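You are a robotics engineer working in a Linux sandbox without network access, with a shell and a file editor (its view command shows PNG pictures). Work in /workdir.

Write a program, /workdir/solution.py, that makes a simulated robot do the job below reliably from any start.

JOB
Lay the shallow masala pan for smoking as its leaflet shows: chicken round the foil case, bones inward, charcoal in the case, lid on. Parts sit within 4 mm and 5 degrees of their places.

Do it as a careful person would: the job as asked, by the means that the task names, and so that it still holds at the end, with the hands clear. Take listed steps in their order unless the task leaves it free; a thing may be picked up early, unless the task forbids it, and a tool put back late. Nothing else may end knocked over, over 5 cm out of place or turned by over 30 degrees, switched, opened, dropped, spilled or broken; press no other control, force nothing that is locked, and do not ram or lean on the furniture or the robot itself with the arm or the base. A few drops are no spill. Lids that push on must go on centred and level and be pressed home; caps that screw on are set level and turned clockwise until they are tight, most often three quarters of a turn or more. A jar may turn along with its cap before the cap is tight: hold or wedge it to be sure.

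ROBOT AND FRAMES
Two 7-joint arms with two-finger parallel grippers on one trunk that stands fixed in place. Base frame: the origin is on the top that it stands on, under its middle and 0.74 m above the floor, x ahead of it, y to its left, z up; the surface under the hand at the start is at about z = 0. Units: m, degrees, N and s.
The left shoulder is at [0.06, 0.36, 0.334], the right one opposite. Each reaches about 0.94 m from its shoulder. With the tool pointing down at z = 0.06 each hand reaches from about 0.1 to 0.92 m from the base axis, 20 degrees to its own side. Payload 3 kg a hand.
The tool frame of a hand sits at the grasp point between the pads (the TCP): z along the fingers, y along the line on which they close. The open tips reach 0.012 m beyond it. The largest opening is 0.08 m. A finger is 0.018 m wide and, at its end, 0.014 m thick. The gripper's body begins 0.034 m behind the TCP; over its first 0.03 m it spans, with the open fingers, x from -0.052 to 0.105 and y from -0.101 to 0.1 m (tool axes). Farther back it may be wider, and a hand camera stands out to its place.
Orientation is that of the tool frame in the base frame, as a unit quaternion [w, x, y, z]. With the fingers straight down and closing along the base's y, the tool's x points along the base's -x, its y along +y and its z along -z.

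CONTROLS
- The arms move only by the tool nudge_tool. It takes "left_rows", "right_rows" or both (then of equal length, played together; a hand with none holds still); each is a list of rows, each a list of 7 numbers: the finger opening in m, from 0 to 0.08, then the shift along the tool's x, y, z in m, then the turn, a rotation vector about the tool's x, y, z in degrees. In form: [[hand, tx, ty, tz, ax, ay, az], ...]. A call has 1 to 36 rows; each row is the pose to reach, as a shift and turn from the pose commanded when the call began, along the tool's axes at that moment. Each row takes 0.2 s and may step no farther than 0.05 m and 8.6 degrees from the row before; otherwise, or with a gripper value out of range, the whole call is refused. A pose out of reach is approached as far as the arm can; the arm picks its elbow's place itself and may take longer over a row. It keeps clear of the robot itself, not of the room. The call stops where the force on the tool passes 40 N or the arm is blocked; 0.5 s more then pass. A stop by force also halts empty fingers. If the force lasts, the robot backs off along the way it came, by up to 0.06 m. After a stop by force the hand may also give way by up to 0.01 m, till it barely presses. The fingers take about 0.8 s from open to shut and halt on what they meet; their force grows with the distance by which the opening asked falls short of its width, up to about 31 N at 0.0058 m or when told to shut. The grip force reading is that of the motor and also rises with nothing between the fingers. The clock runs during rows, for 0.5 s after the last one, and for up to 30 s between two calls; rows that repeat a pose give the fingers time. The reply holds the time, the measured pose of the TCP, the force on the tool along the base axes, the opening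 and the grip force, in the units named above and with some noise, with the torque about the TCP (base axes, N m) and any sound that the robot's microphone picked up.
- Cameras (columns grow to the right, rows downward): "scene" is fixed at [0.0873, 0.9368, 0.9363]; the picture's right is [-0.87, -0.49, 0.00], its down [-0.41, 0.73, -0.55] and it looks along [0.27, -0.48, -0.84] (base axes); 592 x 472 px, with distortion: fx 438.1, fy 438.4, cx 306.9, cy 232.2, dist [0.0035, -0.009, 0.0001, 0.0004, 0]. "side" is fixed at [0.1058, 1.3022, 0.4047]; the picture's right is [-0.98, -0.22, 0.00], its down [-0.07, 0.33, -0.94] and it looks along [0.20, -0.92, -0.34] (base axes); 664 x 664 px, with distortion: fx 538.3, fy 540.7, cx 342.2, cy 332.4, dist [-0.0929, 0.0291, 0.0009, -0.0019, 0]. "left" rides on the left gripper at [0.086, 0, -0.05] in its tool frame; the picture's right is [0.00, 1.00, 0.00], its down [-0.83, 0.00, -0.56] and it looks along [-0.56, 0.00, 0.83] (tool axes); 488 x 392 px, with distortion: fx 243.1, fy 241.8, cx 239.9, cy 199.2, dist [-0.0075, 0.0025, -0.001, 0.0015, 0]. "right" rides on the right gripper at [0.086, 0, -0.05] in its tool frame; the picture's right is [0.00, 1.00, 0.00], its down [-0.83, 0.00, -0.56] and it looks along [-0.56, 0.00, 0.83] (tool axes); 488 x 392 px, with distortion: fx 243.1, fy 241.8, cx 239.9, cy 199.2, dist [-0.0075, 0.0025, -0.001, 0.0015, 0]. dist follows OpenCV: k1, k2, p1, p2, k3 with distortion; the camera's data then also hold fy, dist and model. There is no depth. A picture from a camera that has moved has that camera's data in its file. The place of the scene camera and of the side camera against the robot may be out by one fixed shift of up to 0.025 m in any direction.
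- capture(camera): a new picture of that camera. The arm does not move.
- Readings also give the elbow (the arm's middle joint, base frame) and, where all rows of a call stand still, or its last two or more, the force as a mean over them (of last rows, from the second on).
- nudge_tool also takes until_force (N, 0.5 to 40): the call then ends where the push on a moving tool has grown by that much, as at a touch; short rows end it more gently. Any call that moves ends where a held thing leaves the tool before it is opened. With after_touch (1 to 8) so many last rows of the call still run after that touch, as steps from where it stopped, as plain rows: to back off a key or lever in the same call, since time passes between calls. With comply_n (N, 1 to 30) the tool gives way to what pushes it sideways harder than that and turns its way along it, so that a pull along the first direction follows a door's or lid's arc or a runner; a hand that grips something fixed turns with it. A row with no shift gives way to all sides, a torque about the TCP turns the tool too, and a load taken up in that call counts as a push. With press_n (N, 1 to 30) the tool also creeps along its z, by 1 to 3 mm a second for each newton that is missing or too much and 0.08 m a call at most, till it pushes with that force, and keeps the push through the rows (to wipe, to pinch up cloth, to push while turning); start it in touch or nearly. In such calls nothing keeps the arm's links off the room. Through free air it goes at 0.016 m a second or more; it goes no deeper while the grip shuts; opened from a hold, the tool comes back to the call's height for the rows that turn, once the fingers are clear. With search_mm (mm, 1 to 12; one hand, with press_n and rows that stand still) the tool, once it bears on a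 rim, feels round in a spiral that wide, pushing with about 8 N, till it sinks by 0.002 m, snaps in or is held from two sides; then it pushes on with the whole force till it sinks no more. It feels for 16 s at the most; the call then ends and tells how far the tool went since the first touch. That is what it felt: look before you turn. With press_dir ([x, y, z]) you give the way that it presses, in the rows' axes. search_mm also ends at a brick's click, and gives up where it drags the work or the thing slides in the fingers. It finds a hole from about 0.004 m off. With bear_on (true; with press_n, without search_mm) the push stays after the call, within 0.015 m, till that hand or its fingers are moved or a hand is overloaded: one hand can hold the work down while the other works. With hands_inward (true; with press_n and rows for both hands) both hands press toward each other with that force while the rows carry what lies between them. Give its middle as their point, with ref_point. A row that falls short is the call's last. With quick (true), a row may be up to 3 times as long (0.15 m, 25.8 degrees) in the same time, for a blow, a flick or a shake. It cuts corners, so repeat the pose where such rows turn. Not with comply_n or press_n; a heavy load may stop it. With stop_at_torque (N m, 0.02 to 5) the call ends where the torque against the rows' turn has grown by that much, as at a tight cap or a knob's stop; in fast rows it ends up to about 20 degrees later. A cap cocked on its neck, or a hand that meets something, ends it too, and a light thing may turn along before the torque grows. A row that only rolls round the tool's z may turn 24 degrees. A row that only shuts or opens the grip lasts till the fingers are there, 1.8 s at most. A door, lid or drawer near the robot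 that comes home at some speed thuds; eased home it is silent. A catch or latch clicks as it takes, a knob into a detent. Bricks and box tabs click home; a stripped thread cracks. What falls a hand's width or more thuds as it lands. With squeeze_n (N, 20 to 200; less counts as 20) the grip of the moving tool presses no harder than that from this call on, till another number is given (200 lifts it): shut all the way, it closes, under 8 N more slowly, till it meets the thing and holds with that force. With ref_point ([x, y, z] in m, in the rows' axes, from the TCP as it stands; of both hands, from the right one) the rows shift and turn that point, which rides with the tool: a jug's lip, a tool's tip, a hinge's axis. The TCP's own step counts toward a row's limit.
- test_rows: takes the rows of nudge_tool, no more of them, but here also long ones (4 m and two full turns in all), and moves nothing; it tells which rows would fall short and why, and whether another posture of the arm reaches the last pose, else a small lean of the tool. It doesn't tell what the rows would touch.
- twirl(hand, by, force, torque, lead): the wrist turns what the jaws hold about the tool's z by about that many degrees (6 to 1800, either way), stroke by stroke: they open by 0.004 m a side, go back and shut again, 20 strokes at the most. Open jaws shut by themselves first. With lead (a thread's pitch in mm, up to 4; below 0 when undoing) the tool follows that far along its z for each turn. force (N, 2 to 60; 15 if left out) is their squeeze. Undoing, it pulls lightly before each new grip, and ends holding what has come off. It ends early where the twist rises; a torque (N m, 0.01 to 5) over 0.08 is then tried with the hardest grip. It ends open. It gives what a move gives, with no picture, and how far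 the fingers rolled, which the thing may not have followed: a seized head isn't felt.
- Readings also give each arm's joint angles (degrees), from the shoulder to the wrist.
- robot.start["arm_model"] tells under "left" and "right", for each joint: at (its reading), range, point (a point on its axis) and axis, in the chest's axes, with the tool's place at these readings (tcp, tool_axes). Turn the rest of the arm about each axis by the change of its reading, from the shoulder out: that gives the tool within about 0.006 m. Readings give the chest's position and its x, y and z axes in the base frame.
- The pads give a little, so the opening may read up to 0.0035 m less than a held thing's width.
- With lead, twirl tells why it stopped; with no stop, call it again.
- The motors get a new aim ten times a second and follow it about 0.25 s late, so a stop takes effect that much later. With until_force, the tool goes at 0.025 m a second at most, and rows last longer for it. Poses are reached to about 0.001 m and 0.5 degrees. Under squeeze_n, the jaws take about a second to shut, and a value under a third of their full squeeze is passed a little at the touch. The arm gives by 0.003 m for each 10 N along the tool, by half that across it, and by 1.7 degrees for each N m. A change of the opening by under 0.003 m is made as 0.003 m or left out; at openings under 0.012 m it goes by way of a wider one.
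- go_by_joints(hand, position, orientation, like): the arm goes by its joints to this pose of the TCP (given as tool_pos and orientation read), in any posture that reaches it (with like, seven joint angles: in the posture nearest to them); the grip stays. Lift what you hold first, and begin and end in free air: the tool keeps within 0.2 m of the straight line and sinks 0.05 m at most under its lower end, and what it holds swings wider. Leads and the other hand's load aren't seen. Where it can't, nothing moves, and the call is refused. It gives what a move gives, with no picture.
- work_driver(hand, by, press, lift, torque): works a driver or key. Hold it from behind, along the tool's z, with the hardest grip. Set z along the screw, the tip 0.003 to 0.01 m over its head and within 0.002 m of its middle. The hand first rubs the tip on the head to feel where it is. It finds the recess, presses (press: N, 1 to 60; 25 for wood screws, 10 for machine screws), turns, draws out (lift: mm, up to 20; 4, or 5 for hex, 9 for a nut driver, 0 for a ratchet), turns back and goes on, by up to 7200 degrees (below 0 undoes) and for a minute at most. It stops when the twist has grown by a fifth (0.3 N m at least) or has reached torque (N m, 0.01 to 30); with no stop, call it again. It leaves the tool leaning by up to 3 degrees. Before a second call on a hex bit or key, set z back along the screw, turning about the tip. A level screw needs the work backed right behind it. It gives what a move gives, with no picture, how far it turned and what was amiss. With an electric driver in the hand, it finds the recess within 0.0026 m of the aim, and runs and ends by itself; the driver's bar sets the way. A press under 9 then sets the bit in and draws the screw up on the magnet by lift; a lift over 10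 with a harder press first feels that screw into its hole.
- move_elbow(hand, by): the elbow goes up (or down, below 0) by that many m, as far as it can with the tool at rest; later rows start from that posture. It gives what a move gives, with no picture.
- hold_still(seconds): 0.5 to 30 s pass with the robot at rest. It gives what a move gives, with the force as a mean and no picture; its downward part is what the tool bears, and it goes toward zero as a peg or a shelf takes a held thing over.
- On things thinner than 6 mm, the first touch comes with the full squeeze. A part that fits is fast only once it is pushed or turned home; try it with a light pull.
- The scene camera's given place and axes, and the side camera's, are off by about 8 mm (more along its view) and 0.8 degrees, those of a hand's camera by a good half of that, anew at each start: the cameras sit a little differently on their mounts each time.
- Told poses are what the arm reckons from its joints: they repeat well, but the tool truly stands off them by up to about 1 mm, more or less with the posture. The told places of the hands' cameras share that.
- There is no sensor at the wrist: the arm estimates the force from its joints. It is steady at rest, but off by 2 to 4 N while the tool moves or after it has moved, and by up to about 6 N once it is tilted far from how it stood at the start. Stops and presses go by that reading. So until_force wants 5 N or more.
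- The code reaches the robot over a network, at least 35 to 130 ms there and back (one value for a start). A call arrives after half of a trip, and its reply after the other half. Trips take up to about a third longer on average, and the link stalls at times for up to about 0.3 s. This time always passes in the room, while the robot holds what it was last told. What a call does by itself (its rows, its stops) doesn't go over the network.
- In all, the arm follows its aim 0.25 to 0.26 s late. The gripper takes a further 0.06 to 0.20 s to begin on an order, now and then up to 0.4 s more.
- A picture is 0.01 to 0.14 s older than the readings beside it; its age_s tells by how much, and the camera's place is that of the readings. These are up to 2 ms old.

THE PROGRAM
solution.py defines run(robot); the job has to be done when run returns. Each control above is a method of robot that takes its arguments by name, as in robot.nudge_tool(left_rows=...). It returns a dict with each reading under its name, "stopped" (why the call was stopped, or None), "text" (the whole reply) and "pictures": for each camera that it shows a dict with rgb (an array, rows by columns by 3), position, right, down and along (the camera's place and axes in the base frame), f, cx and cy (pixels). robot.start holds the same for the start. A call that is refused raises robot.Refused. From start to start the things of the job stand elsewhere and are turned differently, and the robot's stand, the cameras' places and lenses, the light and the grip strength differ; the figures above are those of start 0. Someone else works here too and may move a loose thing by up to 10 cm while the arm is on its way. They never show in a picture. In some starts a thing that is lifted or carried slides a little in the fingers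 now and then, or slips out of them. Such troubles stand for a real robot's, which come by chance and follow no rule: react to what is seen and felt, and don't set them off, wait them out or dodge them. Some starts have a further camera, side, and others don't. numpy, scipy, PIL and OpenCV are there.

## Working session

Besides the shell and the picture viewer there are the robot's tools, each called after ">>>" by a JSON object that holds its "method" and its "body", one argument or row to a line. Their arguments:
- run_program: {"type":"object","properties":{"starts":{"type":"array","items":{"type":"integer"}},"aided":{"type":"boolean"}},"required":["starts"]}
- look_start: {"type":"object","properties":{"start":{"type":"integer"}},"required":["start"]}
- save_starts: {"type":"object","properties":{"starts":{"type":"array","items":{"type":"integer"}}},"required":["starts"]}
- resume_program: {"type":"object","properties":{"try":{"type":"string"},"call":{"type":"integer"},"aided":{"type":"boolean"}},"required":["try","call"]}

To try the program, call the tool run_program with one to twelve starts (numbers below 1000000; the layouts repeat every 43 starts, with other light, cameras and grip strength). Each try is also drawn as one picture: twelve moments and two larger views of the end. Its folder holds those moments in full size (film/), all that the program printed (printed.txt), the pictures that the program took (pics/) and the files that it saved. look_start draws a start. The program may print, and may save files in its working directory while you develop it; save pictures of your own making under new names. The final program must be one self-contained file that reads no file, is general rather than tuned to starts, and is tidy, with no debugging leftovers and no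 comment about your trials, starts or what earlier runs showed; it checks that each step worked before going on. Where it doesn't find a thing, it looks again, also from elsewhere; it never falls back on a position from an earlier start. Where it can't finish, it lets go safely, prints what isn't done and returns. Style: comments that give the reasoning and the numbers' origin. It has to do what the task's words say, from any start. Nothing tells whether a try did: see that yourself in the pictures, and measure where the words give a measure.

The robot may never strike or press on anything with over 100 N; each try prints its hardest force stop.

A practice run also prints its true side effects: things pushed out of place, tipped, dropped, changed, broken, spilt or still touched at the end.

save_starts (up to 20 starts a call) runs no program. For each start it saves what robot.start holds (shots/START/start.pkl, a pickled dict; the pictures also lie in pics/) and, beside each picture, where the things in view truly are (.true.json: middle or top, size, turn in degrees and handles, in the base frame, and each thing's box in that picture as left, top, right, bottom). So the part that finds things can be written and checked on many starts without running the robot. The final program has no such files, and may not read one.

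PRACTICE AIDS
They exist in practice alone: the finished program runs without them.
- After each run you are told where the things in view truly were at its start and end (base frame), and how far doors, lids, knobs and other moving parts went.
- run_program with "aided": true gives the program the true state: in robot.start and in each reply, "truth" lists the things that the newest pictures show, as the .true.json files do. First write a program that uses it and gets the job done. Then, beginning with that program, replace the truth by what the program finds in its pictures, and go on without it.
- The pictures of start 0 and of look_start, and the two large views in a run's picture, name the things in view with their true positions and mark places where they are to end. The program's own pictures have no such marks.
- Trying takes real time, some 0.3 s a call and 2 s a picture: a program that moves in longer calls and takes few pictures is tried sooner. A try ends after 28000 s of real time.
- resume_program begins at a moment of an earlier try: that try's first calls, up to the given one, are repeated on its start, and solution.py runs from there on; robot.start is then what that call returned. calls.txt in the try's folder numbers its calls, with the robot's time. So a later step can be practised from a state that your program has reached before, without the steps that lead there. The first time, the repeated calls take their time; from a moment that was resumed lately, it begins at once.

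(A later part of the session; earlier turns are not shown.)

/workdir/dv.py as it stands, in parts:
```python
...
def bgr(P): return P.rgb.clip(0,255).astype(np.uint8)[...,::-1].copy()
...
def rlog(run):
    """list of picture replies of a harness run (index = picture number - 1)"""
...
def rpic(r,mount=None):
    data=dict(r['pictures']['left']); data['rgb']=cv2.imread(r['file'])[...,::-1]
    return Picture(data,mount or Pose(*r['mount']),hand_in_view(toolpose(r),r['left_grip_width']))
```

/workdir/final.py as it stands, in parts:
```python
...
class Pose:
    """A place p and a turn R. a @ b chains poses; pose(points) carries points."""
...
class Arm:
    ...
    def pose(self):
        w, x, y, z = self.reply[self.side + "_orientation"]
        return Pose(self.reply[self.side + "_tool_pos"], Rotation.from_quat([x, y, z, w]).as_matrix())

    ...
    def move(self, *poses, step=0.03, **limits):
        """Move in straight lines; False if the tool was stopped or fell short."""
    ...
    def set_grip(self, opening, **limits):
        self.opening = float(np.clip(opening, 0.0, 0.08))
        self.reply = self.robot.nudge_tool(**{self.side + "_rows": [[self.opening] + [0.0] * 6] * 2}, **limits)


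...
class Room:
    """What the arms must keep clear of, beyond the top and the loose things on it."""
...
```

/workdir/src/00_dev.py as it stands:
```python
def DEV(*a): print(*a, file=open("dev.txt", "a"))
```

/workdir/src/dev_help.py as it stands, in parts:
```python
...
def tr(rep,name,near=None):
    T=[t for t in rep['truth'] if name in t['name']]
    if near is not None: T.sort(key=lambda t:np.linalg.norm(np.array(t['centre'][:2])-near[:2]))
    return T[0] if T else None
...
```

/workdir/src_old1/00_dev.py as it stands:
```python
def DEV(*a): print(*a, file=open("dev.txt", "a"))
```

```bash
cd /workdir && cat src/42_* src/dev_run.py src/dev_help.py; cat build.sh sm.sh dl.sh
```

```text
# ---------------------------------------------------------------- the job

PARKED = Pose([0.20, -0.70, 0.42], pointing_down(90))       # the right hand, out of the left arm's way
HOVER, LOW = 0.10, 0.04     # heights over a grip: clear of all loose things, and for a last look
TOUCH = 7                   # N; the force reading itself wanders by 4
SQUEEZE = 20                # N, the gentlest grip there is


class Cook:
    """Lays the pan with the left hand, which reaches all the things."""

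    def __init__(self, robot):
        self.room = Room(robot)
        self.arm = self.room.arms["left"]
        self.scene = Scene(robot, self.arm)
        self.hold = None        # the held thing's pose in the tool frame
        self.laid = []          # things and their places in the pan
        self.blocked = []       # tool poses on the way to which the hand was held up

    # -- choosing grips and ways

    def opening(self, thing, grip, pose):
        """7 mm to spare at each side, or between laid pieces as much of that as there is room for."""
        for play in (0.014, 0.011):
            if self.hand_gap(thing, pose @ grip.pose, grip.width + play) > 0.004:
                return min(grip.width + play, 0.08)
        return grip.width + thing.play

    def strokes(self, tool):
        """Ways down to a tool pose. By the pan's wall they start farther in, where the arm has more room."""
        inward = (self.scene.pan.pose.p - tool.p) * [1, 1, 0]
        if 0.05 < np.linalg.norm(inward) < RIM_RADIUS:
            inward /= np.linalg.norm(inward)
            return [[tool.shifted(shift * inward + [0, 0, HOVER]), tool.shifted(0.002 * inward + [0, 0, LOW]), tool]
                    for shift in (0.005, 0.05)]
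        return [[tool.shifted([0, 0, HOVER]), tool.shifted([0, 0, LOW]), tool]]

    def stroke(self, tool):
        strokes = self.strokes(tool)
        return len(strokes) > 1 and easiest(strokes, self.arm.effort)[0] or strokes[0]

    def gap(self, thing, centres, radii):
        """The least gap to the other things of balls that come straight down to these centres."""
        points = np.vstack([other.points for other in self.scene.others(thing)])
        points = points[cdist(points[:, :2], centres[:1, :2])[:, 0] < 0.3]
        above = np.maximum(centres[:, 2:] - points[:, 2], 0)
        return (np.hypot(cdist(centres[:, :2], points[:, :2]), above) - radii[:, None]).min(initial=1.0)

    def hand_gap(self, thing, tool, opening):
        """The fingers count as 3 mm thinner: unlike the rest of the hand, they may brush what they pass."""
        balls = hand_balls(opening)
        return self.gap(thing, tool(balls[:, :3]), balls[:, 3] - 0.003 * (balls[:, 2] > -0.03))

    def cost(self, thing, grip, pose):
        """How awkward it is to come down to a grip on a thing in this pose; infinite if it can't be done."""
        tool = pose @ grip.pose
        gap = self.hand_gap(thing, tool, grip.width + thing.play)
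        if gap < 0:
            return np.inf
        tried = sum(distance < 0.01 and angle < 5 for distance, angle in map(tool.gap, self.blocked))
        return (4e6 * max(0, 0.006 - gap) ** 2 + 200 * tried
                + min(self.arm.effort(stroke, NO_LOAD) for stroke in self.strokes(tool)))

    # -- taking and setting down

    def go(self, *poses, **how):
        if not self.arm.move(*poses, **how):
            self.blocked.append(poses[-1])
            raise Setback("the hand was held up")

    def approach(self, thing, grip, onward=()):
        """Come down toward a grip, looking twice on the way; returns the stroke as the thing then lies."""
        arm, scene = self.arm, self.scene
        stroke = self.stroke(thing.pose @ grip.pose)
        hover, low, _ = [thing.pose.inv() @ pose for pose in stroke]
        arm.set_grip(self.opening(thing, grip, thing.pose))
        arm.travel([*stroke, *onward])
        pictures = [scene.picture()]
        scene.see(thing, pictures, 0.008, 10)
        self.go(thing.pose @ low)
        scene.see(thing, pictures + [scene.picture()], 0.004, 6)
        return thing.pose @ hover, thing.pose @ low, thing.pose @ grip.pose

    def take(self, thing, grip, stroke):
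        """Go on down, grip the thing and lift it."""
        arm, (hover, low, tool) = self.arm, stroke
        self.go(low)
        self.go(tool, step=0.005, until_force=TOUCH + 2)
        arm.set_grip(0, squeeze_n=200 if thing is self.scene.lid else SQUEEZE)
        if abs(arm.width - grip.width) > 0.006:
            raise Setback("the fingers closed to %.3f m, not %.3f" % (arm.width, grip.width))
        self.scene.picture()
        self.hold = grip.pose.inv()
        points = thinned(self.hold(thing.shape.points), 0.4 * thing.shape.size)
        arm.load, arm.held_width = np.c_[points, np.full(len(points), 0.003)], arm.width
        self.go(low, hover)

    def set_down(self, thing, base, place):
        """Set the held thing at a place on the pan or the tray, let go, and see where it has come to lie."""
        arm, scene = self.arm, self.scene
        for _ in range(3):
            stroke, before = self.stroke(base.pose @ place @ self.hold.inv()), base.pose
            arm.travel(stroke)
            if scene.check(base, scene.picture()):
                break
        else:
            raise Failed("the %s can't be placed by sight" % base.name)
        hover, low, tool = [base.pose @ before.inv() @ pose for pose in stroke]
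        self.go(low, tool.shifted([0, 0, 0.008]))
        arm.move(tool, step=0.002, until_force=TOUCH)
        if arm.pose.p[2] > tool.p[2] + 0.005:
            raise Setback("something is in the way")
        thing.pose, arm.load = base.pose @ place, NO_LOAD
        arm.set_grip(arm.width + (thing.play if base is scene.pan else 0.012))
        if thing is scene.charcoal and base is scene.pan:
            self.right_charcoal(tool)
            self.go(low, hover, step=0.01)
            pictures = scene.look_into_pan(0.2)     # the case hides its foot from the side
        else:
            self.go(low, step=0.01)
            pictures = [scene.picture()]
            self.go(hover)
            pictures.insert(0, scene.picture())
        scene.see(thing, pictures, 0.005, 8)

    def right_charcoal(self, tool):
        """Let go, it tends to tip; a finger rocks it back past plumb and eases it onto its level foot."""
        centred = tool.shifted([0, 0, 0.0005])
        self.go(centred.shifted(-0.006 * self.scene.charcoal.pose.R @ Charcoal.TIPS), centred, step=0.001)

    def let_go(self):
        """Lower what is held till it is borne, open the fingers and rise clear of the things."""
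        arm = self.arm
        if len(arm.load):
            lowest = arm.aim(arm.load[:, :3])[:, 2].min()
            arm.load = NO_LOAD
            arm.move(arm.aim.shifted([0, 0, -lowest]), step=0.004, until_force=TOUCH)
        if arm.opening == 0:
            arm.set_grip(arm.width + 0.009)
        if arm.aim.p[2] < 0.13:
            arm.move(arm.aim.at_height(0.13), step=0.015)

    # -- laying

    def by_way_of_tray(self, thing, grips, rest, place):
        """Move a thing to a free spot on the tray where it rests so and can be taken on toward its place."""
        tray = self.scene.tray
        priced = [(self.cost(thing, grip, thing.pose), grip) for grip in grips]
        grips = [grip for price, grip in sorted(priced, key=lambda pair: max(pair[0], 60)) if np.isfinite(price)]
        spots = [flat(x, y, TRAY_FLOOR, yaw) @ rest for yaw in (0, 45, -45, 90, -90, 135, -135, 180)
                 for y in (0.055, 0, -0.055) for x in (0, 0.085, -0.085)]
        points = thinned(thing.shape.points, 0.008)

        def cost(choice):
            grip, pose = choice[0], tray.pose @ choice[1]
            if self.gap(thing, pose(points), np.full(len(points), 0.004)) < 0.004:
                return np.inf
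            price = self.cost(thing, grip, pose)
            return price + self.choose(thing, place, pose)[1] if np.isfinite(price) else price
        choice, _ = easiest([(grip, spot) for grip in grips[:3] for spot in spots], cost, 150)
        if choice is None:
            raise Setback("there is no way to take hold of it")
        self.take(thing, choice[0], self.approach(thing, choice[0]))
        self.set_down(thing, tray, choice[1])

    def arrival(self, thing, grip, place):
        """How a thing held so is best set in its place (a round one may be turned), and the cost."""
        places = [place @ flat(0, 0, 0, yaw) for yaw in range(0, 360, 360 if thing.turn else 45)]
        return easiest(places, lambda place: self.cost(thing, grip, self.scene.pan.pose @ place), 20)

    def choose(self, thing, place, pose=None):
        """The best grip for a thing's next move (into its place, or onto its foot first), and the cost."""
        there = copy(thing)
        there.pose = pose or thing.pose

        def cost(grip):
            price = self.cost(thing, grip, there.pose)
            return price + self.arrival(thing, grip, place)[1] if there.upright and np.isfinite(price) else price
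        return easiest(there.grips() if there.upright else [there.turning_up()[0]], cost, 60)

    def advance(self, thing, place, share):
        """One move toward a thing's place: straight there, or to the tray to get a better hold of it."""
        grip, _ = self.choose(thing, place)
        if grip is None or (self.cost(thing, grip, thing.pose) > 150 and not self.scene.pan.holds(thing.pose.p)):
            rest = Pose([0, 0, thing.pose.p[2] - thing.points[:, 2].min()], rot_z(-thing.pose.yaw) @ thing.pose.R)
            self.by_way_of_tray(thing, thing.plain_grips(), rest, place)
        elif not thing.upright:
            self.by_way_of_tray(thing, [grip], thing.turning_up()[1], place)
        else:
            stroke = self.approach(thing, grip)
            if self.sits(thing, place, share):      # it only looked amiss from farther off
                return self.go(stroke[0])
            self.take(thing, grip, stroke)
            self.set_down(thing, self.scene.pan, self.arrival(thing, grip, place)[0])

    def cover(self):
        """Carry the lid level, in straight lines that keep it off the arm's column, and set it on."""
        arm, lid, pan = self.arm, self.scene.lid, self.scene.pan

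        def carry(choice):
            grip, place = choice
            start, end = lid.pose @ grip.pose, pan.pose @ place @ grip.pose
            hover = end.shifted([0, 0, HOVER])
            via = start.at_height(hover.p[2]).toward(hover, 2)[0]
            out = (via.p - arm.shoulder) * [1, 1, 0]
            return [start.shifted([0, 0, HOVER]), via.shifted(out * max(0, 0.33 / np.linalg.norm(out) - 1)), hover, end]

        def cost(choice):
            price = self.cost(lid, choice[0], lid.pose)
            return price + arm.effort([lid.pose.shifted([0, 0, HOVER]) @ choice[0].pose, lid.pose @ choice[0].pose,
                                       *carry(choice)]) if np.isfinite(price) else price
        # The hand turns about as the arm swings round its column.
        swing = heading(pan.pose.p - arm.shoulder) - heading(lid.pose.p - arm.shoulder)
        choice, _ = easiest([(grip, LID_SEAT @ flat(0, 0, 0, share * swing - pan.pose.yaw))
                             for share in (1, 0.5, 0) for grip in lid.grips()], cost, 90)
        if choice is None:
            raise Setback("there is no way to carry it")
        way = carry(choice)
        self.take(lid, choice[0], self.approach(lid, choice[0], way))
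        arm.move(*way[1:-1], step=0.02)
        self.set_down(lid, pan, choice[1])

    def sits(self, thing, place, share):
        """Whether a thing was last seen within this share of the 4 mm and 5 degrees allowed."""
        distance, angle = thing.pose.gap(self.scene.pan.pose @ place)
        return distance < 0.004 * share and (angle < 5 * share or not thing.turn)

    def lay(self, thing, place):
        """Move a thing till it is seen in its place, with room left for the error of the seeing."""
        for attempt in range(10):
            share = 0.65 if attempt < 3 else 0.85
            try:
                self.cover() if thing is self.scene.lid else self.advance(thing, place, share)
            except Setback as trouble:
                print("%s: %s" % (thing.name, trouble))
                self.let_go()
                self.scene.find(thing)
            if self.sits(thing, place, share):
                return
        raise Failed("the %s is not in its place" % thing.name)

    def inspect(self):
        """See from above that what has been laid still sits, and put right what doesn't."""
        scene = self.scene
        pictures = scene.look_into_pan(0.24)
        if not scene.check(scene.pan, pictures[0]):
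            pictures = scene.look_into_pan(0.24)
        amiss = []
        for thing, place in self.laid:
            last = thing.pose
            try:
                scene.see(thing, pictures, 0.005, 7)
            except Setback:
                scene.find(thing)
            # These pictures are good to 2 mm and 4 degrees; unless they show a change, the close look stands.
            distance, angle = last.gap(thing.pose)
            if distance < 0.002 and angle < 4:
                thing.pose = last
            elif not self.sits(thing, place, 0.75):
                amiss.append((thing, place))
        for thing, place in amiss:
            self.lay(thing, place)

    def work(self):
        scene = self.scene
        self.room.arms["right"].travel([PARKED])
        self.arm.set_grip(0.08)
        scene.survey()
        for kind, place in STEPS:
            waiting = [thing for thing in scene.things if type(thing) is kind and thing not in dict(self.laid)]
            thing = min(waiting, key=lambda thing: self.choose(thing, place)[1])
            if thing is scene.charcoal:
                self.inspect()
            self.lay(thing, place)
            self.laid.append((thing, place))
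        self.inspect()
        self.lay(scene.lid, LID_SEAT)


def run(robot):
    cook = Cook(robot)
    try:
        cook.work()
    except Failed as trouble:
        print("Not done:", trouble)
        cook.let_go()


# ================================================================ development harness (not in the final file)
import pickle, time, traceback, sys
np.set_printoptions(suppress=True, linewidth=220)
LOG = []; STATE = dict(calls=0, truth=[], clock=0, tag='')
def DEV(*a): print("%d %.0fs" % (STATE['calls'], STATE['clock']), *a, file=open("dev.txt", "a"))
class Proxy:
    def __init__(s, robot): s.r = robot; s.start = robot.start; s.Refused = robot.Refused
    def __getattr__(s, name):
        f = getattr(s.r, name)
        def call(**k):
            STATE['calls'] += 1
            try: r = f(**k)
            except s.Refused as e: DEV('   REFUSED', name, str(e)[:200]); raise
            STATE['clock'] = r.get('clock', STATE['clock'])
            if name == 'capture':
                STATE['truth'] = r.get('truth', []); who = [fr.name for fr in traceback.extract_stack() if fr.name in TAGS]
                d = {k_: v for k_, v in dict(COOK[0].arm.reply, **r).items() if k_ != 'pictures'}
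                d['pictures'] = {c: dict(p, rgb=cv2.imencode('.png', np.asarray(p['rgb'], np.uint8))[1] if False else None) for c, p in r['pictures'].items()}
                d['mount'] = (COOK[0].scene.mount.p, COOK[0].scene.mount.R); d['call'] = STATE['calls']
                LOG.append(('/'.join(who), d)); DEV('   picture', len(LOG), '/'.join(who))
            elif name == 'test_rows':
                if 'every row' not in r['text']: DEV('   test', r['text'][:260])
            else:
                side = k.get('hand') or ('left' if 'left_rows' in k else 'right')
                DEV('     ', name[:5], r[side + '_tool_pos'], np.round(r[side + '_joint angles']).astype(int).tolist(), r[side + '_ft_force'], r[side + '_grip_width'], 'STOPPED ' + str(r['stopped']) if r['stopped'] else '', {a: b for a, b in k.items() if a in ('until_force',)} or '', r['text'][r['text'].find('sound'):][:80] if 'sound' in r['text'] else '')
            return r
        return call
TAGS = ('survey', 'find', 'confirm', 'approach', 'take', 'set_down', 'inspect', 'overviews', 'look_into_pan', 'check'); COOK = []
KEY = {'pan': 'masala', 'foil case': 'case', 'chunk': 'thigh'}
def against(thing, pose=None):
    pose = pose or thing.pose
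    if pose is None: return 'none'
    T = [t for t in STATE['truth'] if KEY.get(thing.name, thing.name) in t['name']]
    o = '%s yaw %.1f tilt %.0f' % (pose.p.round(4), pose.yaw, np.degrees(np.arccos(min(1, pose.R[2, 2]))))
    if not T: return o
    t = min(T, key=lambda t: apart(t['centre'], pose.p)); e = (pose.p - t['centre']) * 1000
    return o + ' ERR %.1f %.1f yaw %.1f (true z %.4f tilt %s)' % (e[0], e[1], (pose.yaw - t['yaw'] + 180) % 360 - 180 if thing.turn or thing.name == 'pan' else 0, t['centre'][2], t['tilt'])
def wrap(cls, name, before=None, after=None):
    f = getattr(cls, name)
    def g(self, *a, **k):
        if before: before(self, *a)
        try: r = f(self, *a, **k)
        except Failed as e: DEV('  !!', name, e, 'match %.2f' % STATE.get('match', 0)); raise
        if after: after(self, r, *a)
        return r
    g.__name__ = name; setattr(cls, name, g)
def _fit(s, r, *a): STATE['match'] = r[0]; STATE['fits'] = (STATE.get('fits', []) + [round(r[0], 2)])[-2:]; STATE['fit'] = r[1]
wrap(Shape, 'fit', after=_fit)
wrap(Scene, 'see', after=lambda s, r, t, *a: DEV('  see', t.name, STATE['fits'][-len(t.settlings()):], against(t)))
wrap(Scene, 'confirm', after=lambda s, r, t, p, *a: DEV('  confirm', t.name, r, STATE['fits'], against(t) if r else against(t, p)))
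wrap(Scene, 'check', after=lambda s, r, t, *a: DEV('  check', t.name, r, '%.2f' % STATE['match'], ((STATE['fit'].p - t.pose.p) * 1000).round(1), against(t)))
wrap(Scene, 'find', before=lambda s, t, *a: DEV(' FIND', t.name))
wrap(Scene, 'spot', after=lambda s, r, ts, *a: [DEV('  spot', t.name, against(t)) for t in ts])
wrap(Scene, 'survey', after=lambda s, r: DEV('SURVEYED mount', (s.mount.p * 1000).round(1), Rotation.from_matrix(s.mount.R).as_rotvec(degrees=True).round(2), 'pan', against(s.pan), 'leaflets', [l.p.round(2) for l in s.arm.room.leaflets]))
def _grip(t, g): w = t.pose @ g.pose; return 'yaw %.0f lean %.0f width %.3f' % (w.yaw, np.degrees(np.arcsin(w.R[2, 0])), g.width)
wrap(Cook, 'take'); wrap(Cook, 'approach', before=lambda s, t, g, *a: DEV(' TAKE', t.name, t.pose.p.round(3), _grip(t, g), 'cost %.0f' % s.cost(t, g, t.pose)))
def _off(s, r, t, base, place):
    e = (base.pose @ place).inv() @ t.pose; o = 'seen %s %s' % ((e.p * 1000).round(1), Rotation.from_matrix(e.R).as_rotvec(degrees=True).round(1))
    T = [u for u in STATE['truth'] if KEY.get(t.name, t.name) in u['name']]; P = [u for u in STATE['truth'] if 'masala' in u['name']]
    if T and P and base is s.scene.pan:
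        u = min(T, key=lambda u: apart(u['centre'], t.pose.p)); G = flat(*P[0]['centre'][:2], 0, (P[0]['yaw'] + 90) % 180 - 90) @ place
        o += ' TRUE %s yaw %.0f tilt %s' % ((G.inv()(u['centre']) * 1000).round(1), (u['yaw'] - G.yaw + 180) % 360 - 180 if t.turn else 0, u['tilt'])
    DEV(' LAID' if base is s.scene.pan else ' STAGED', t.name, o)
wrap(Cook, 'set_down', before=lambda s, t, b, p: DEV(' SET', t.name, b.name, p.p.round(3), round(p.yaw)), after=_off)
wrap(Cook, 'lay', before=lambda s, t, p: DEV('LAY', t.name))
wrap(Cook, 'inspect', before=lambda s: DEV('INSPECT'))
wrap(Cook, 'advance'); wrap(Cook, 'cover')
_init = Cook.__init__
def _init2(s, robot): _init(s, robot); COOK.append(s)
Cook.__init__ = _init2
_run = run
def run(robot):
    t0 = time.time()
    try: _run(Proxy(robot))
    finally: pickle.dump(LOG, open('log.pkl', 'wb')); DEV('END real %.0f cpu %.0f' % (time.time() - t0, time.process_time()))

np.set_printoptions(suppress=True,linewidth=220)
def tr(rep,name,near=None):
    T=[t for t in rep['truth'] if name in t['name']]
    if near is not None: T.sort(key=lambda t:np.linalg.norm(np.array(t['centre'][:2])-near[:2]))
    return T[0] if T else None
def tpose(t): return flat(*t['centre'],t['yaw'])
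def park(room):
    R=room.arms['right']; R.travel([Pose([0.20,-0.70,0.42],pointing_down(90))])
import pickle
LOG=[]
def snap(robot,L,tag,name=None,near=None):
    r=robot.capture(camera='left')
    LOG.append((tag,dict({k:v for k,v in L.reply.items()},**r)))
    if name:
        t=tr(r,name,near if near is not None else L.pose.p)
        if t:
            rel=Pose(L.pose.p,rot_z(L.pose.yaw)).inv()(t['centre'])
            print('SNAP',tag,t['centre'],t['yaw'],t['tilt'],t['foot_top_z'],'rel',(rel*1000).round(1),round((t['yaw']-L.pose.yaw+180)%360-180,1),'w',L.width)
    return r
def run(robot):
    try: work(robot)
    finally: pickle.dump(LOG,open('log.pkl','wb'))
def view_pose(t,az,el,d):
    R=pointing_down(az,el-56); cam=np.array(t)+rot_z(az)@[d*np.cos(np.radians(el)),0,d*np.sin(np.radians(el))]
    return Pose(cam-R@CAMERA_AT,R)
def setup(robot):
    room=Room(robot); S=robot.start
    lf=tr(S,'smoking'); p=tr(S,'masala')
    room.leaflet=flat(*lf['centre'][:2],0,lf['yaw']+90)@flat(-0.0965,0,0) if lf else flat(0.53,p['centre'][1]+0.19,0)
    park(room)
    return room,room.arms['left'],S
#!/bin/bash
# build.sh [final]
cd /workdir; cat src/10_base.py src/20_motion.py src/3*.py src/4*.py > final.py
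if [ "$1" = final ]; then cp final.py solution.py; else cat final.py src/dev_run.py $1 > solution.py; fi
python3 -m py_compile solution.py; python3 -m pyflakes final.py 2>/dev/null; wc -l solution.py
#!/bin/bash
# sm.sh RUN : one line per laid thing, and troubles
for d in runs/$1*; do echo "== $d $(tail -1 $d/dev.txt)"; sed 's/np.float64//g' $d/dev.txt | grep -E "LAID|!!|FIND|passed its limit" | grep -v '!! advance' | awk -v s="$(grep SURVEYED $d/dev.txt | cut -d' ' -f1)" '$1>s || /!!/' | sed -E 's/ [0-9]+s +/ /; s/seen \[ *([^ ]+) +([^ ]+) +[^ ]+ *\] \[ *[^ ]+ +[^ ]+ +([^ ]+) *\]/s(\1 \2 \3)/; s/TRUE \[ *([^ ]+) +([^ ]+) +[^ ]+ *\] yaw ([^ ]+) tilt ([0-9]+)/T(\1 \2 \3 t\4)/; s/LAID //; s/drumstick/dr/; s/nudge.*STOPPED.*/40N/' | cut -c1-90 | paste -sd'|' ; done
#!/bin/bash
# dl.sh RUN : high-level log
grep -hvE '^[0-9]+ [0-9]+s +(nudge|go_by|picture)' runs/$1*/dev.txt | sed 's/np.float64//g' | cut -c1-${2:-190}
```

```bash
cd /workdir && ./sm.sh 030; ./dl.sh 030_start11 170 | awk '$1>=150 && $1<=260'
```

```text
== runs/030_start11 688 813s END real 631 cpu 88
97 foil case s(-0.8 -0.2 0.) T(1. -1. 0 t0)|140 dr s(-0.8 -0.2 0.6) T(-1.9 -0.6 1 t0)|168 !! set_down the hand was held up match 1.98|169 FIND dr|169 FIND pan|204 dr s(-0.3 -1.4 2.1) T(-0.9 -2.3 2 t0)|228 40N|228 !! set_down it has slipped out of the fingers match 2.15|230 FIND dr|230 FIND tray|308 dr s(0.5 2.2 0.3) T(-0.4 1.8 0 t0)|337 dr s(0.6 -0.3 2.) T(0.8 -0.4 2 t0)|364 dr s(-0.6 -0.1 0.4) T(-0.8 -0.4 1 t0)|396 chunk s(1. 1.2 -2.5) T(0. 0.5 -1 t0)|452 chunk s(-0.7 0.1 -0.5) T(-2.1 -0.8 0 t0)|510 chunk s(-0.2 2. -0.3) T(-0.7 1.1 -1 t0)|521 FIND chunk|521 FIND pan|614 FIND pan|627 FIND pan|655 charcoal s(-0.1 -2.5 -0.5) T(0. -2. 0 t0)|688 lid s(0.6 1.1 0.) T(0. 0. 0 t0)
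== runs/030_start14 317 451s END real 335 cpu 94
98 foil case s(-0.8 -0. 0.) T(-1.3 -1.5 0 t0)|126 dr s(2.5 -0.7 0.9) T(0.8 -0.3 1 t0)|143 !! set_down it has slipped out of the fingers match 1.08|144 FIND dr|144 FIND tray|317 !! find the dr is nowhere to be seen match 0.57|317 !! lay the dr is nowhere to be seen match 0.57
== runs/030_start29 192 227s END real 131 cpu 14
19 FIND pan|38 FIND lid|43 FIND foil case|52 !! confirm there is no view of [ 0.6  -0.29  0.02] match 0.19|57 !! confirm there is no view of [ 0.6  -0.29  0.02] match 0.18|188 !! confirm there is no view of [ 0.59 -0.29  0.02] match 0.16|192 !! find the foil case is nowhere to be seen match 0.21|192 !! survey the foil case is nowhere to be seen match 0.21
== runs/030_start5 238 299s END real 202 cpu 44
80 !! take the fingers closed to 0.000 m, not 0.062 match 0.64|82 FIND foil case|89 FIND foil case|238 !! find the foil case is nowhere to be seen match 0.50|238 !! lay the foil case is nowhere to be seen match 0.50
151 206s   see drumstick [1.15] [0.362  0.8003 0.0195] yaw -4.6 tilt 0 ERR 1.0 0.3 yaw -0.6 (true z 0.0190 tilt 0)
156 213s  SET drumstick pan [-0.049  0.058  0.024] 130
162 219s   check pan True 1.98 [-0.5 -0.1  0. ] [0.299  0.4645 0.    ] yaw -0.8 tilt 0 ERR -1.0 0.5 yaw 0.2 (true z 0.0380 tilt 0)
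168 226s   !! set_down the hand was held up match 1.98
168 226s   !! advance the hand was held up match 1.98
169 228s  FIND drumstick
169 228s  FIND pan
172 230s   confirm pan True [2.28, 1.28] [0.2986 0.4641 0.    ] yaw -1.1 tilt 0 ERR -1.4 0.1 yaw -0.1 (true z 0.0380 tilt 0)
178 237s   confirm drumstick True [0.37, 0.83] [0.2512 0.5224 0.0235] yaw 130.6 tilt 0 ERR -0.8 -1.6 yaw -0.4 (true z 0.0230 tilt 0)
178 237s LAY drumstick
178 237s  TAKE drumstick [0.457 0.792 0.02 ] yaw 0 lean 42 width 0.030 cost 7
185 245s   see drumstick [1.07] [0.4595 0.7938 0.0195] yaw -0.3 tilt 0 ERR 0.5 0.8 yaw -0.3 (true z 0.0190 tilt 0)
187 246s   see drumstick [1.08] [0.4597 0.7935 0.0195] yaw -0.6 tilt 0 ERR 0.7 0.5 yaw -0.6 (true z 0.0190 tilt 0)
192 252s  SET drumstick pan [-0.026 -0.071  0.024] -110
197 256s   check pan True 1.99 [ 0.5 -0.5  0. ] [0.2989 0.4638 0.    ] yaw -1.1 tilt 0 ERR -1.1 -0.2 yaw -0.1 (true z 0.0380 tilt 0)
204 263s   see drumstick [1.01] [0.2705 0.3939 0.0235] yaw -109.1 tilt 0 ERR -0.5 -1.1 yaw -0.1 (true z 0.0230 tilt 0)
204 263s  LAID drumstick seen [-0.3 -1.4  0. ] [0.  0.  2.1] TRUE [-0.9 -2.3 -0.5] yaw 2 tilt 0
204 263s LAY drumstick
204 263s  TAKE drumstick [0.258 0.739 0.02 ] yaw -9 lean 42 width 0.030 cost 8
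211 271s   see drumstick [1.11] [0.2593 0.7393 0.0195] yaw -8.1 tilt 0 ERR 0.3 0.3 yaw -0.1 (true z 0.0190 tilt 0)
213 272s   see drumstick [1.14] [0.2593 0.7394 0.0195] yaw -8.4 tilt 0 ERR 0.3 0.4 yaw -0.4 (true z 0.0190 tilt 0)
218 279s  SET drumstick pan [0.049 0.058 0.024] 50
227 289s   check pan True 2.15 [0.4 1.1 0. ] [0.2992 0.4645 0.    ] yaw -1.1 tilt 0 ERR -0.8 0.5 yaw -0.1 (true z 0.0380 tilt 0)
228 291s   !! set_down it has slipped out of the fingers match 2.15
228 291s   !! advance it has slipped out of the fingers match 2.15
230 295s  FIND drumstick
230 295s  FIND tray
236 302s   confirm tray True [0.39, 1.35] [0.3556 0.731  0.    ] yaw -4.2 tilt 0 ERR 0.6 0.0 yaw 89.8 (true z 0.0060 tilt 0)
242 312s   confirm drumstick False [0.37, 0.34] [0.2179 0.8065 0.0195] yaw 67.6 tilt 0 ERR -138.1 74.5 yaw 71.6 (true z 0.0190 tilt 0)
245 316s   confirm drumstick False [0.27, 0.36] [0.4164 0.6016 0.0195] yaw 7.6 tilt 0 ERR 63.4 80.6 yaw -35.4 (true z 0.0230 tilt 0)
```

```bash
cd /workdir && ./dl.sh 030_start11 170 | awk '$1>=500'
```

```text
503 594s   check pan True 2.16 [1.  0.2 0. ] [0.3004 0.465  0.    ] yaw -1.1 tilt 0 ERR 0.4 -0.0 yaw -0.1 (true z 0.0380 tilt 0)
510 601s   see chunk [1.21] [0.3731 0.4234 0.0241] yaw -31.4 tilt 0 ERR 1.1 0.4 yaw 0.6 (true z 0.0240 tilt 0)
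510 601s  LAID chunk seen [-0.2  2.   0. ] [ 0.   0.  -0.3] TRUE [-0.7  1.1 -0.1] yaw -1 tilt 0
510 601s INSPECT
521 614s   check pan True 2.06 [-0.3 -0.2  0. ] [0.3002 0.4649 0.    ] yaw -1.1 tilt 0 ERR 0.2 -0.1 yaw -0.1 (true z 0.0380 tilt 0)
521 614s   see foil case [1.37] [0.3    0.4646 0.008 ] yaw 88.9 tilt 0 ERR -1.0 -0.4 yaw 0.0 (true z 0.0230 tilt 0)
521 614s   see drumstick [0.87] [0.3748 0.4766 0.0235] yaw 10.2 tilt 0 ERR 0.8 -0.4 yaw 0.2 (true z 0.0230 tilt 0)
521 614s   see drumstick [0.75] [0.2525 0.524  0.0235] yaw 130.1 tilt 0 ERR 0.5 0.0 yaw -0.9 (true z 0.0230 tilt 0)
521 614s   see drumstick [0.93] [0.2708 0.395  0.0235] yaw -108.3 tilt 0 ERR -1.2 0.0 yaw 0.7 (true z 0.0230 tilt 0)
521 614s   see drumstick [0.93] [0.3484 0.5231 0.0235] yaw 48.9 tilt 0 ERR -0.6 0.1 yaw -0.1 (true z 0.0230 tilt 0)
521 614s   see drumstick [0.87] [0.2246 0.4803 0.0235] yaw 171.5 tilt 0 ERR -0.4 0.3 yaw 0.5 (true z 0.0230 tilt 0)
521 614s   see drumstick [0.85] [0.3233 0.3935 0.0235] yaw -69.6 tilt 0 ERR -0.7 -0.5 yaw 0.4 (true z 0.0230 tilt 0)
521 614s   see chunk [0.77] [0.3006 0.5499 0.0241] yaw 79.0 tilt 0 ERR -0.4 0.9 yaw -9.0 (true z 0.0240 tilt 0)
521 614s   see chunk [1.15] [0.2269 0.4256 0.0241] yaw -151.2 tilt 0 ERR -1.1 -0.4 yaw -0.2 (true z 0.0240 tilt 0)
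521 614s   see chunk [0.71] [0.3718 0.4216 0.0241] yaw -31.2 tilt 0 ERR -0.2 -1.4 yaw 0.8 (true z 0.0240 tilt 0)
521 614s LAY chunk
521 614s   !! advance there is no way to take hold of it match 0.71
521 614s  FIND chunk
521 614s  FIND pan
525 618s   confirm pan True [2.31, 1.34] [0.2997 0.4647 0.    ] yaw -1.1 tilt 0 ERR -0.3 -0.3 yaw -0.1 (true z 0.0380 tilt 0)
531 624s   confirm chunk True [0.49, 0.64] [0.2991 0.5495 0.0241] yaw 87.9 tilt 0 ERR -1.9 0.5 yaw -0.1 (true z 0.0240 tilt 0)
531 624s LAY charcoal
531 624s  TAKE charcoal [0.658 0.229 0.012] yaw 151 lean -20 width 0.034 cost 4
539 634s   see charcoal [1.95] [0.6572 0.2295 0.0121] yaw 151.6 tilt 92 ERR -1.8 0.5 yaw 0.6 (true z 0.0120 tilt 92)
541 635s   see charcoal [1.59] [0.6572 0.2294 0.0121] yaw 152.6 tilt 92 ERR -1.8 0.4 yaw 1.6 (true z 0.0120 tilt 92)
546 642s  SET charcoal tray [0.    0.055 0.016] 0
557 656s   check tray True 1.67 [ 0.  -1.1  0. ] [0.3558 0.7304 0.    ] yaw -4.2 tilt 0 ERR 0.8 -0.6 yaw 89.8 (true z 0.0060 tilt 0)
564 662s   see charcoal [1.31] [0.3599 0.7844 0.0161] yaw -0.7 tilt 92 ERR 1.9 0.4 yaw 3.3 (true z 0.0160 tilt 92)
564 662s  STAGED charcoal seen [0.  0.  0.8] [-0.   3.5 -0.1]
564 662s  TAKE charcoal [0.36  0.784 0.016] yaw 89 lean 54 width 0.026 cost 6
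573 679s   see charcoal [1.95] [0.3579 0.7851 0.0161] yaw -4.0 tilt 92 ERR -0.1 1.1 yaw -0.0 (true z 0.0160 tilt 92)
575 680s   see charcoal [1.96] [0.3576 0.7852 0.0161] yaw -4.0 tilt 92 ERR -0.4 1.2 yaw -0.0 (true z 0.0160 tilt 92)
580 687s  SET charcoal tray [0.085 0.055 0.021] 0
587 694s   check tray True 1.24 [-1.8 -2.2  0. ] [0.3547 0.7289 0.    ] yaw -4.2 tilt 0 ERR -0.3 -2.1 yaw 89.8 (true z 0.0060 tilt 0)
594 701s   see charcoal [1.83, 1.35] [0.4436 0.7775 0.0209] yaw -1.6 tilt 0 ERR -0.4 -3.5 yaw 1.4 (true z 0.0210 tilt 0)
594 701s  STAGED charcoal seen [0.1 0.  0. ] [0.  0.  2.6]
594 701s  TAKE charcoal [0.444 0.778 0.021] yaw 88 lean 0 width 0.026 cost 3
599 705s   see charcoal [1.77, 1.3] [0.444  0.7812 0.0209] yaw -1.9 tilt 0 ERR -0.0 0.2 yaw 1.1 (true z 0.0210 tilt 0)
601 706s   see charcoal [1.66, 1.28] [0.4435 0.7814 0.0209] yaw -0.8 tilt 0 ERR -0.5 0.4 yaw 2.2 (true z 0.0210 tilt 0)
606 713s  SET charcoal pan [0.    0.    0.028] 0
614 721s  FIND pan
620 728s   confirm pan True [2.24, 1.36] [0.2998 0.4647 0.    ] yaw -1.1 tilt 0 ERR -0.2 -0.3 yaw -0.1 (true z 0.0380 tilt 0)
620 728s   check pan False 1.36 [ 0.   0.  -1.3] [0.2998 0.4647 0.    ] yaw -1.1 tilt 0 ERR -0.2 -0.3 yaw -0.1 (true z 0.0380 tilt 0)
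627 736s  FIND pan
633 744s   confirm pan True [2.28, 1.38] [0.2998 0.4648 0.    ] yaw -1.1 tilt 0 ERR -0.2 -0.2 yaw -0.1 (true z 0.0380 tilt 0)
633 744s   check pan False 1.38 [ 0.  0. -1.] [0.2998 0.4648 0.    ] yaw -1.1 tilt 0 ERR -0.2 -0.2 yaw -0.1 (true z 0.0380 tilt 0)
640 752s   check pan True 1.42 [0.3 0.3 0. ] [0.3   0.465 0.   ] yaw -1.1 tilt 0 ERR -0.0 0.0 yaw -0.1 (true z 0.0380 tilt 0)
655 772s   see charcoal [1.18, 0.94] [0.2999 0.4625 0.0279] yaw -1.6 tilt 0 ERR -0.1 -0.5 yaw -0.6 (true z 0.0280 tilt 0)
655 772s  LAID charcoal seen [-0.1 -2.5  0. ] [ 0.   0.  -0.5] TRUE [ 0.  -2.   0.1] yaw 0 tilt 0
655 772s INSPECT
663 780s   check pan True 2.06 [-0.1 -0.2  0. ] [0.2999 0.4649 0.    ] yaw -1.1 tilt 0 ERR -0.1 -0.1 yaw -0.1 (true z 0.0380 tilt 0)
663 780s   see foil case [1.1] [0.2994 0.4649 0.008 ] yaw 88.9 tilt 0 ERR -1.6 -0.1 yaw 0.0 (true z 0.0230 tilt 0)
663 780s   see drumstick [0.86] [0.3742 0.4766 0.0235] yaw 9.9 tilt 0 ERR 0.2 -0.4 yaw -0.1 (true z 0.0230 tilt 0)
663 780s   see drumstick [0.67] [0.2524 0.5243 0.0235] yaw 129.5 tilt 0 ERR 0.4 0.3 yaw -1.5 (true z 0.0230 tilt 0)
663 780s   see drumstick [0.94] [0.2707 0.3949 0.0235] yaw -109.6 tilt 0 ERR -1.3 -0.1 yaw -0.6 (true z 0.0230 tilt 0)
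663 780s   see drumstick [0.83] [0.3483 0.5228 0.0235] yaw 48.1 tilt 0 ERR -0.7 -0.2 yaw -0.9 (true z 0.0230 tilt 0)
663 780s   see drumstick [0.87] [0.2245 0.4803 0.0235] yaw 170.5 tilt 0 ERR -0.5 0.3 yaw -0.5 (true z 0.0230 tilt 0)
663 780s   see drumstick [0.84] [0.3232 0.3936 0.0235] yaw -69.6 tilt 0 ERR -0.8 -0.4 yaw 0.4 (true z 0.0230 tilt 0)
663 780s   see chunk [0.75] [0.3008 0.5496 0.0241] yaw 90.1 tilt 0 ERR -0.2 0.6 yaw 2.1 (true z 0.0240 tilt 0)
663 780s   see chunk [1.12] [0.2269 0.4257 0.0241] yaw -152.0 tilt 0 ERR -1.1 -0.3 yaw -1.0 (true z 0.0240 tilt 0)
663 780s   see chunk [0.7] [0.372  0.4215 0.0241] yaw -31.7 tilt 0 ERR -0.0 -1.5 yaw 0.3 (true z 0.0240 tilt 0)
663 780s   see charcoal [1.28, 1.05] [0.3001 0.4629 0.0279] yaw 0.4 tilt 0 ERR 0.1 -0.1 yaw 1.4 (true z 0.0280 tilt 0)
663 780s LAY lid
663 780s  TAKE lid [0.248 0.154 0.   ] yaw 135 lean 25 width 0.037 cost 11
670 793s   see lid [1.73] [0.2477 0.1545 0.    ] yaw 0.0 tilt 0 ERR -1.3 0.5 yaw 0.0 (true z 0.0290 tilt 0)
672 794s   see lid [1.53] [0.2476 0.1546 0.    ] yaw 0.0 tilt 0 ERR -1.4 0.6 yaw 0.0 (true z 0.0290 tilt 0)
678 805s  SET lid pan [0.    0.    0.067] 72
681 806s   check pan True 1.86 [-0.5 -0.4  0. ] [0.2996 0.4647 0.    ] yaw -1.1 tilt 0 ERR -0.4 -0.3 yaw -0.1 (true z 0.0380 tilt 0)
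688 813s   see lid [1.43] [0.2987 0.4656 0.067 ] yaw 71.2 tilt 0 ERR -0.3 -0.4 yaw 0.0 (true z 0.0960 tilt 0)
688 813s  LAID lid seen [0.6 1.1 0. ] [0. 0. 0.] TRUE [ 0.  0. 29.] yaw 0 tilt 0
688 813s END real 631 cpu 88
```

```bash
cd /workdir && awk '$1>=672' runs/030_start11/dev.txt | cut -c1-200; ls runs/030_start11 runs/030_start11/film; tail -22 runs/030_start11/calls.txt | cut -c1-250
```

```text
672 794s    picture 134 approach
672 794s   see lid [1.53] [0.2476 0.1546 0.    ] yaw 0.0 tilt 0 ERR -1.4 0.6 yaw 0.0 (true z 0.0290 tilt 0)
673 795s       nudge [0.2473, 0.1549, 0.0897] [130, -52, -97, 156, -56, 70, 44] [-1.2, 1.2, 0.9] 0.0508   
674 797s       nudge [0.2466, 0.1543, 0.0494] [137, -52, -107, 155, -62, 65, 46] [-1.6, 1.6, -0.6] 0.0508  {'until_force': 9} 
675 798s       nudge [0.2467, 0.1544, 0.0495] [137, -52, -107, 155, -62, 65, 46] [-0.6, 1.9, -0.2] 0.037   
676 798s    picture 135 take
677 800s       nudge [0.2475, 0.1546, 0.1501] [121, -54, -82, 156, -48, 77, 42] [-0.7, 0.4, -4.5] 0.037   
678 805s       nudge [0.3001, 0.4653, 0.2155] [46, -68, -71, 156, -45, 94, 48] [-1.4, 0.6, -3.5] 0.037   
678 805s  SET lid pan [0.    0.    0.067] 72
680 806s       nudge [0.3, 0.4652, 0.2154] [46, -68, -71, 156, -45, 94, 48] [-1.6, -0.1, -4.1] 0.037   
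681 806s    picture 136 set_down
681 806s   check pan True 1.86 [-0.5 -0.4  0. ] [0.2996 0.4647 0.    ] yaw -1.1 tilt 0 ERR -0.4 -0.3 yaw -0.1 (true z 0.0380 tilt 0)
682 807s       nudge [0.2992, 0.4645, 0.1238] [51, -64, -89, 158, -58, 83, 48] [-1.8, -0.2, -3.3] 0.037   
683 809s       nudge [0.2987, 0.4648, 0.1165] [52, -64, -90, 158, -60, 82, 48] [-1.4, 1.1, 0.7] 0.037  {'until_force': 7} 
684 810s       nudge [0.2985, 0.4647, 0.1164] [52, -64, -90, 158, -60, 82, 48] [-2.1, 0.9, 0.2] 0.0512   
685 812s       nudge [0.2993, 0.4645, 0.1558] [48, -65, -82, 158, -53, 86, 47] [-0.5, -0.6, 0.8] 0.0512   
686 812s    picture 137 set_down
687 813s       nudge [0.2992, 0.4646, 0.2157] [46, -68, -71, 156, -45, 94, 47] [-1.5, 0.2, 0.3] 0.0512   
688 813s    picture 138 set_down
688 813s   see lid [1.43] [0.2987 0.4656 0.067 ] yaw 71.2 tilt 0 ERR -0.3 -0.4 yaw 0.0 (true z 0.0960 tilt 0)
688 813s  LAID lid seen [0.6 1.1 0. ] [0. 0. 0.] TRUE [ 0.  0. 29.] yaw 0 tilt 0
688 813s END real 631 cpu 88
runs/030_start11:
calls.txt
dev.txt
film
film.png
log.pkl
pics
printed.txt
solution.py

runs/030_start11/film:
00_0s.png
01_35s.png
02_59s.png
03_107s.png
04_157s.png
05_196s.png
06_272s.png
07_338s.png
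08_467s.png
09_640s.png
10_711s.png
11_813s.png
665 792.0 s go_by_joints
666 792.8 s nudge_tool
667 792.9 s test_rows
668 792.9 s capture
669 794.1 s nudge_tool
670 794.2 s capture
671 795.0 s nudge_tool
672 797.1 s nudge_tool
673 798.5 s nudge_tool
674 798.5 s capture
675 800.1 s nudge_tool
676 804.8 s nudge_tool
677 804.9 s test_rows
678 805.6 s nudge_tool
679 805.7 s capture
680 807.3 s nudge_tool
681 808.6 s nudge_tool
682 810.4 s nudge_tool
683 811.8 s nudge_tool
684 811.8 s capture
685 813.0 s nudge_tool
686 813.1 s capture
```

```bash
cd /workdir && cat dv.py; cat > q1.py <<'EOF'
from dv import *
L=rlog('030_start11')
for r in L[-6:]:
    print(r['call'],r['tag'])
    for t in r['truth']:
        if any(k in t['name'] for k in ('masala','case','lid','charcoal')): print('   ',t['name'][:20],t['centre'],t['yaw'],t['tilt'])
EOF
python3 q1.py
```

```text
import glob,pickle,json,sys
for f in ['src/00_dev.py','src/10_base.py','src/20_motion.py']+sorted(glob.glob('src/[3-7]*.py'))+['src/dev_help.py']: exec(compile(open(f).read(),f,'exec'))
from mont import mont
def log(run): return pickle.load(open(glob.glob(f'runs/{run}_*/log.pkl')[0],'rb'))
def toolpose(r):
    w,x,y,z=r['left_orientation']; return Pose(r['left_tool_pos'],Rotation.from_quat([x,y,z,w]).as_matrix())
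def pic(r,mount=Pose()):
    # fingers ride with the told camera
    return Picture(r['pictures']['left'],mount,hand_in_view(toolpose(r),r['left_grip_width']))
def mstr(m): return (m.p*1000).round(1),Rotation.from_matrix(m.R).as_rotvec(degrees=True).round(2)
def bgr(P): return P.rgb.clip(0,255).astype(np.uint8)[...,::-1].copy()
def overlay(P,items,centre=None,k=2,size=(372,300),gain=1):
    u,v=P.project(centre) if centre is not None else (P.rgb.shape[1]/2,P.rgb.shape[0]/2)
    M=np.array([[k,0,size[0]/2-u*k],[0,k,size[1]/2-v*k]]); im=cv2.warpAffine((bgr(P)*float(gain)).clip(0,255).astype(np.uint8),M,size,flags=cv2.INTER_CUBIC)
    for (S,pose),c in zip(items,[(255,0,255),(0,255,0),(255,255,0)]*20):
        for q in P.project(pose(S.outline(P,pose)[0]))@M[:,:2].T+M[:,2]: cv2.circle(im,tuple(np.round(q).astype(int)),0,c,1)
    return im
_M={}
def mount_of(run):
    if run in _M: return _M[run]
    Ls=log(run); t=[tr(r,'masala') for _,r in Ls if tr(r,'masala')][0]; c=np.array(t['centre'][:2])
    Ps=[pic(r) for tag,r in Ls if any(k in tag for k in ('overview','calib','pan ',' set',' over')) and np.linalg.norm(np.array(r['left_tool_pos'][:2])-c)<0.3 and tr(r,'masala')]
    Ps=[P for P in Ps if P.sees(circle(0.12,0.075,50)+np.r_[c,0]).mean()>0.4]
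    _M[run]=calibrate(Ps,c)[0]; return _M[run]
def err(T,F): return np.r_[(T.inv()(F.p)*1000),(F.yaw-T.yaw+180)%360-180]
def edge_targets(P,S,pose,reach=2.5):
    pts,d=S.outline(P,pose)
    if not len(pts): return pts,d,d
    a=np.arctan2(d[:,1],d[:,0])/2; n=np.c_[np.cos(a),np.sin(a)]; px=P.project(pose(pts)); o=np.arange(-reach,reach+.01,0.125)
    v=(sample(P.edges,px[:,None]+o[:,None]*n[:,None])*d[:,None]).sum(-1); v=ndimage.gaussian_filter1d(v,3,axis=1); k=v.argmax(1)
    ok=(v.max(1)>0.6)&(k>0)&(k<len(o)-1)
    return pts[ok],n[ok],(px+o[k][:,None]*n)[ok]
def logs(run): return {int(f.split('start')[1].split('/')[0]):dict(pickle.load(open(f,'rb'))) for f in sorted(glob.glob(f'runs/{run}_*/log.pkl'))}
def DEV(*a): pass
def rlog(run):
    """list of picture replies of a harness run (index = picture number - 1)"""
    import os
    d=glob.glob(f'runs/{run}*/log.pkl')[0]; out=[]
    fs=sorted((f for f in glob.glob(d[:-7]+'pics/*_left.png') if not os.path.basename(f).startswith('000')),key=lambda f:int(os.path.basename(f).split('_')[0]))
    L=pickle.load(open(d,'rb'))
    if len(fs)!=len(L): print('pictures',len(fs),'log',len(L))
    for (tag,r),f in zip(L,fs): r['file']=f; r['tag']=tag; out.append(r)
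    return [None]+out
def rpic(r,mount=None):
    data=dict(r['pictures']['left']); data['rgb']=cv2.imread(r['file'])[...,::-1]
    return Picture(data,mount or Pose(*r['mount']),hand_in_view(toolpose(r),r['left_grip_width']))
670 approach
    shallow masala pan [0.3, 0.465, 0.038] -1.0 0
    pleated foil case [0.301, 0.465, 0.023] 157.0 0
    charcoal chunk [0.3, 0.463, 0.028] -1.0 0
    domed pan lid [0.249, 0.154, 0.029] 163.0 0
672 approach
    shallow masala pan [0.3, 0.465, 0.038] -1.0 0
    pleated foil case [0.301, 0.465, 0.023] 157.0 0
    charcoal chunk [0.3, 0.463, 0.028] -1.0 0
    domed pan lid [0.249, 0.154, 0.029] 163.0 0
676 take
    shallow masala pan [0.3, 0.465, 0.038] -1.0 0
    pleated foil case [0.301, 0.465, 0.023] 157.0 0
    charcoal chunk [0.3, 0.463, 0.028] -1.0 0
    domed pan lid [0.248, 0.153, 0.029] 163.0 0
681 set_down
    shallow masala pan [0.3, 0.465, 0.038] -1.0 0
    pleated foil case [0.301, 0.465, 0.023] 157.0 0
    charcoal chunk [0.3, 0.463, 0.028] -1.0 0
    domed pan lid [0.302, 0.466, 0.195] -126.0 0
686 set_down
    shallow masala pan [0.299, 0.466, 0.038] -1.0 0
    pleated foil case [0.297, 0.47, 0.023] 158.0 0
    charcoal chunk [0.295, 0.468, 0.028] -1.0 0
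    domed pan lid [0.299, 0.466, 0.096] -126.0 0
688 set_down
    shallow masala pan [0.299, 0.466, 0.038] -1.0 0
    pleated foil case [0.297, 0.47, 0.023] 158.0 0
    charcoal chunk [0.295, 0.468, 0.028] -1.0 0
    domed pan lid [0.299, 0.466, 0.096] -126.0 0
```

```bash
cd /workdir && cat exp.sh; cat > q2.py <<'EOF'
from dv import *
L=rlog('030_start11')
ims=[bgr(rpic(L[i])) for i in (136,137,138)]
cv2.imwrite('v/a.png',np.hstack(ims))
EOF
python3 q2.py; sed -n 1,12p runs/030_start11/printed.txt | cut -c1-300
```

```text
#!/bin/bash
# usage: exp.sh experiment.py  -> solution.py
cd /workdir; cat src/00_dev.py src/10_base.py src/20_motion.py $(ls src/3*.py src/4*.py 2>/dev/null) src/dev_help.py $1 > solution.py; python3 -m py_compile solution.py
drumstick: the hand was held up
drumstick: it has slipped out of the fingers
chunk: there is no way to take hold of it
```

View /workdir/v/a.png

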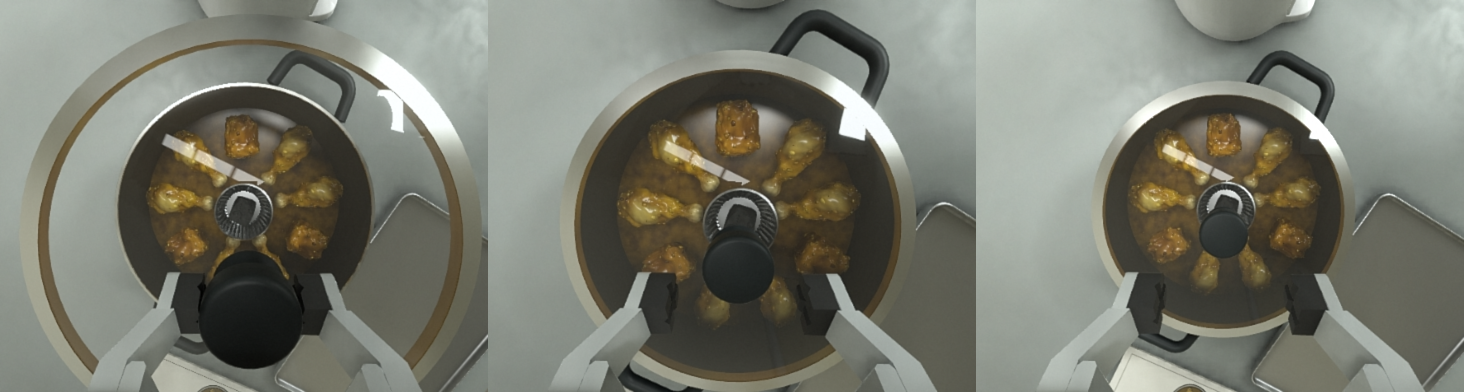

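```bash
cd /workdir && cat > x1.py <<'EOF'
def work(robot):
    room=Room(robot) if 'arm_model' in robot.start else None
    L=room.arms['left']; L.opening=0
    def rep(tag):
        r=robot.capture(camera='left')
        print(tag,L.pose.p,L.reply['left_ft_force'],[(tr(r,k)['centre'],tr(r,k)['tilt']) for k in ('masala','case','lid')])
    rep('start')
    R=L.aim.R
    L.move(Pose([0.2996,0.4647,0.157],R),Pose([0.2996,0.4647,0.125],R)); rep('fast')
    L.move(Pose([0.2996,0.4647,0.117],R),step=0.002,until_force=7); rep('slow')
    L.set_grip(0.051); rep('open')
    L.move(Pose([0.2996,0.4647,0.157],R),step=0.01); rep('up')
EOF
./exp.sh x1.py
```

```text
(no output)
```

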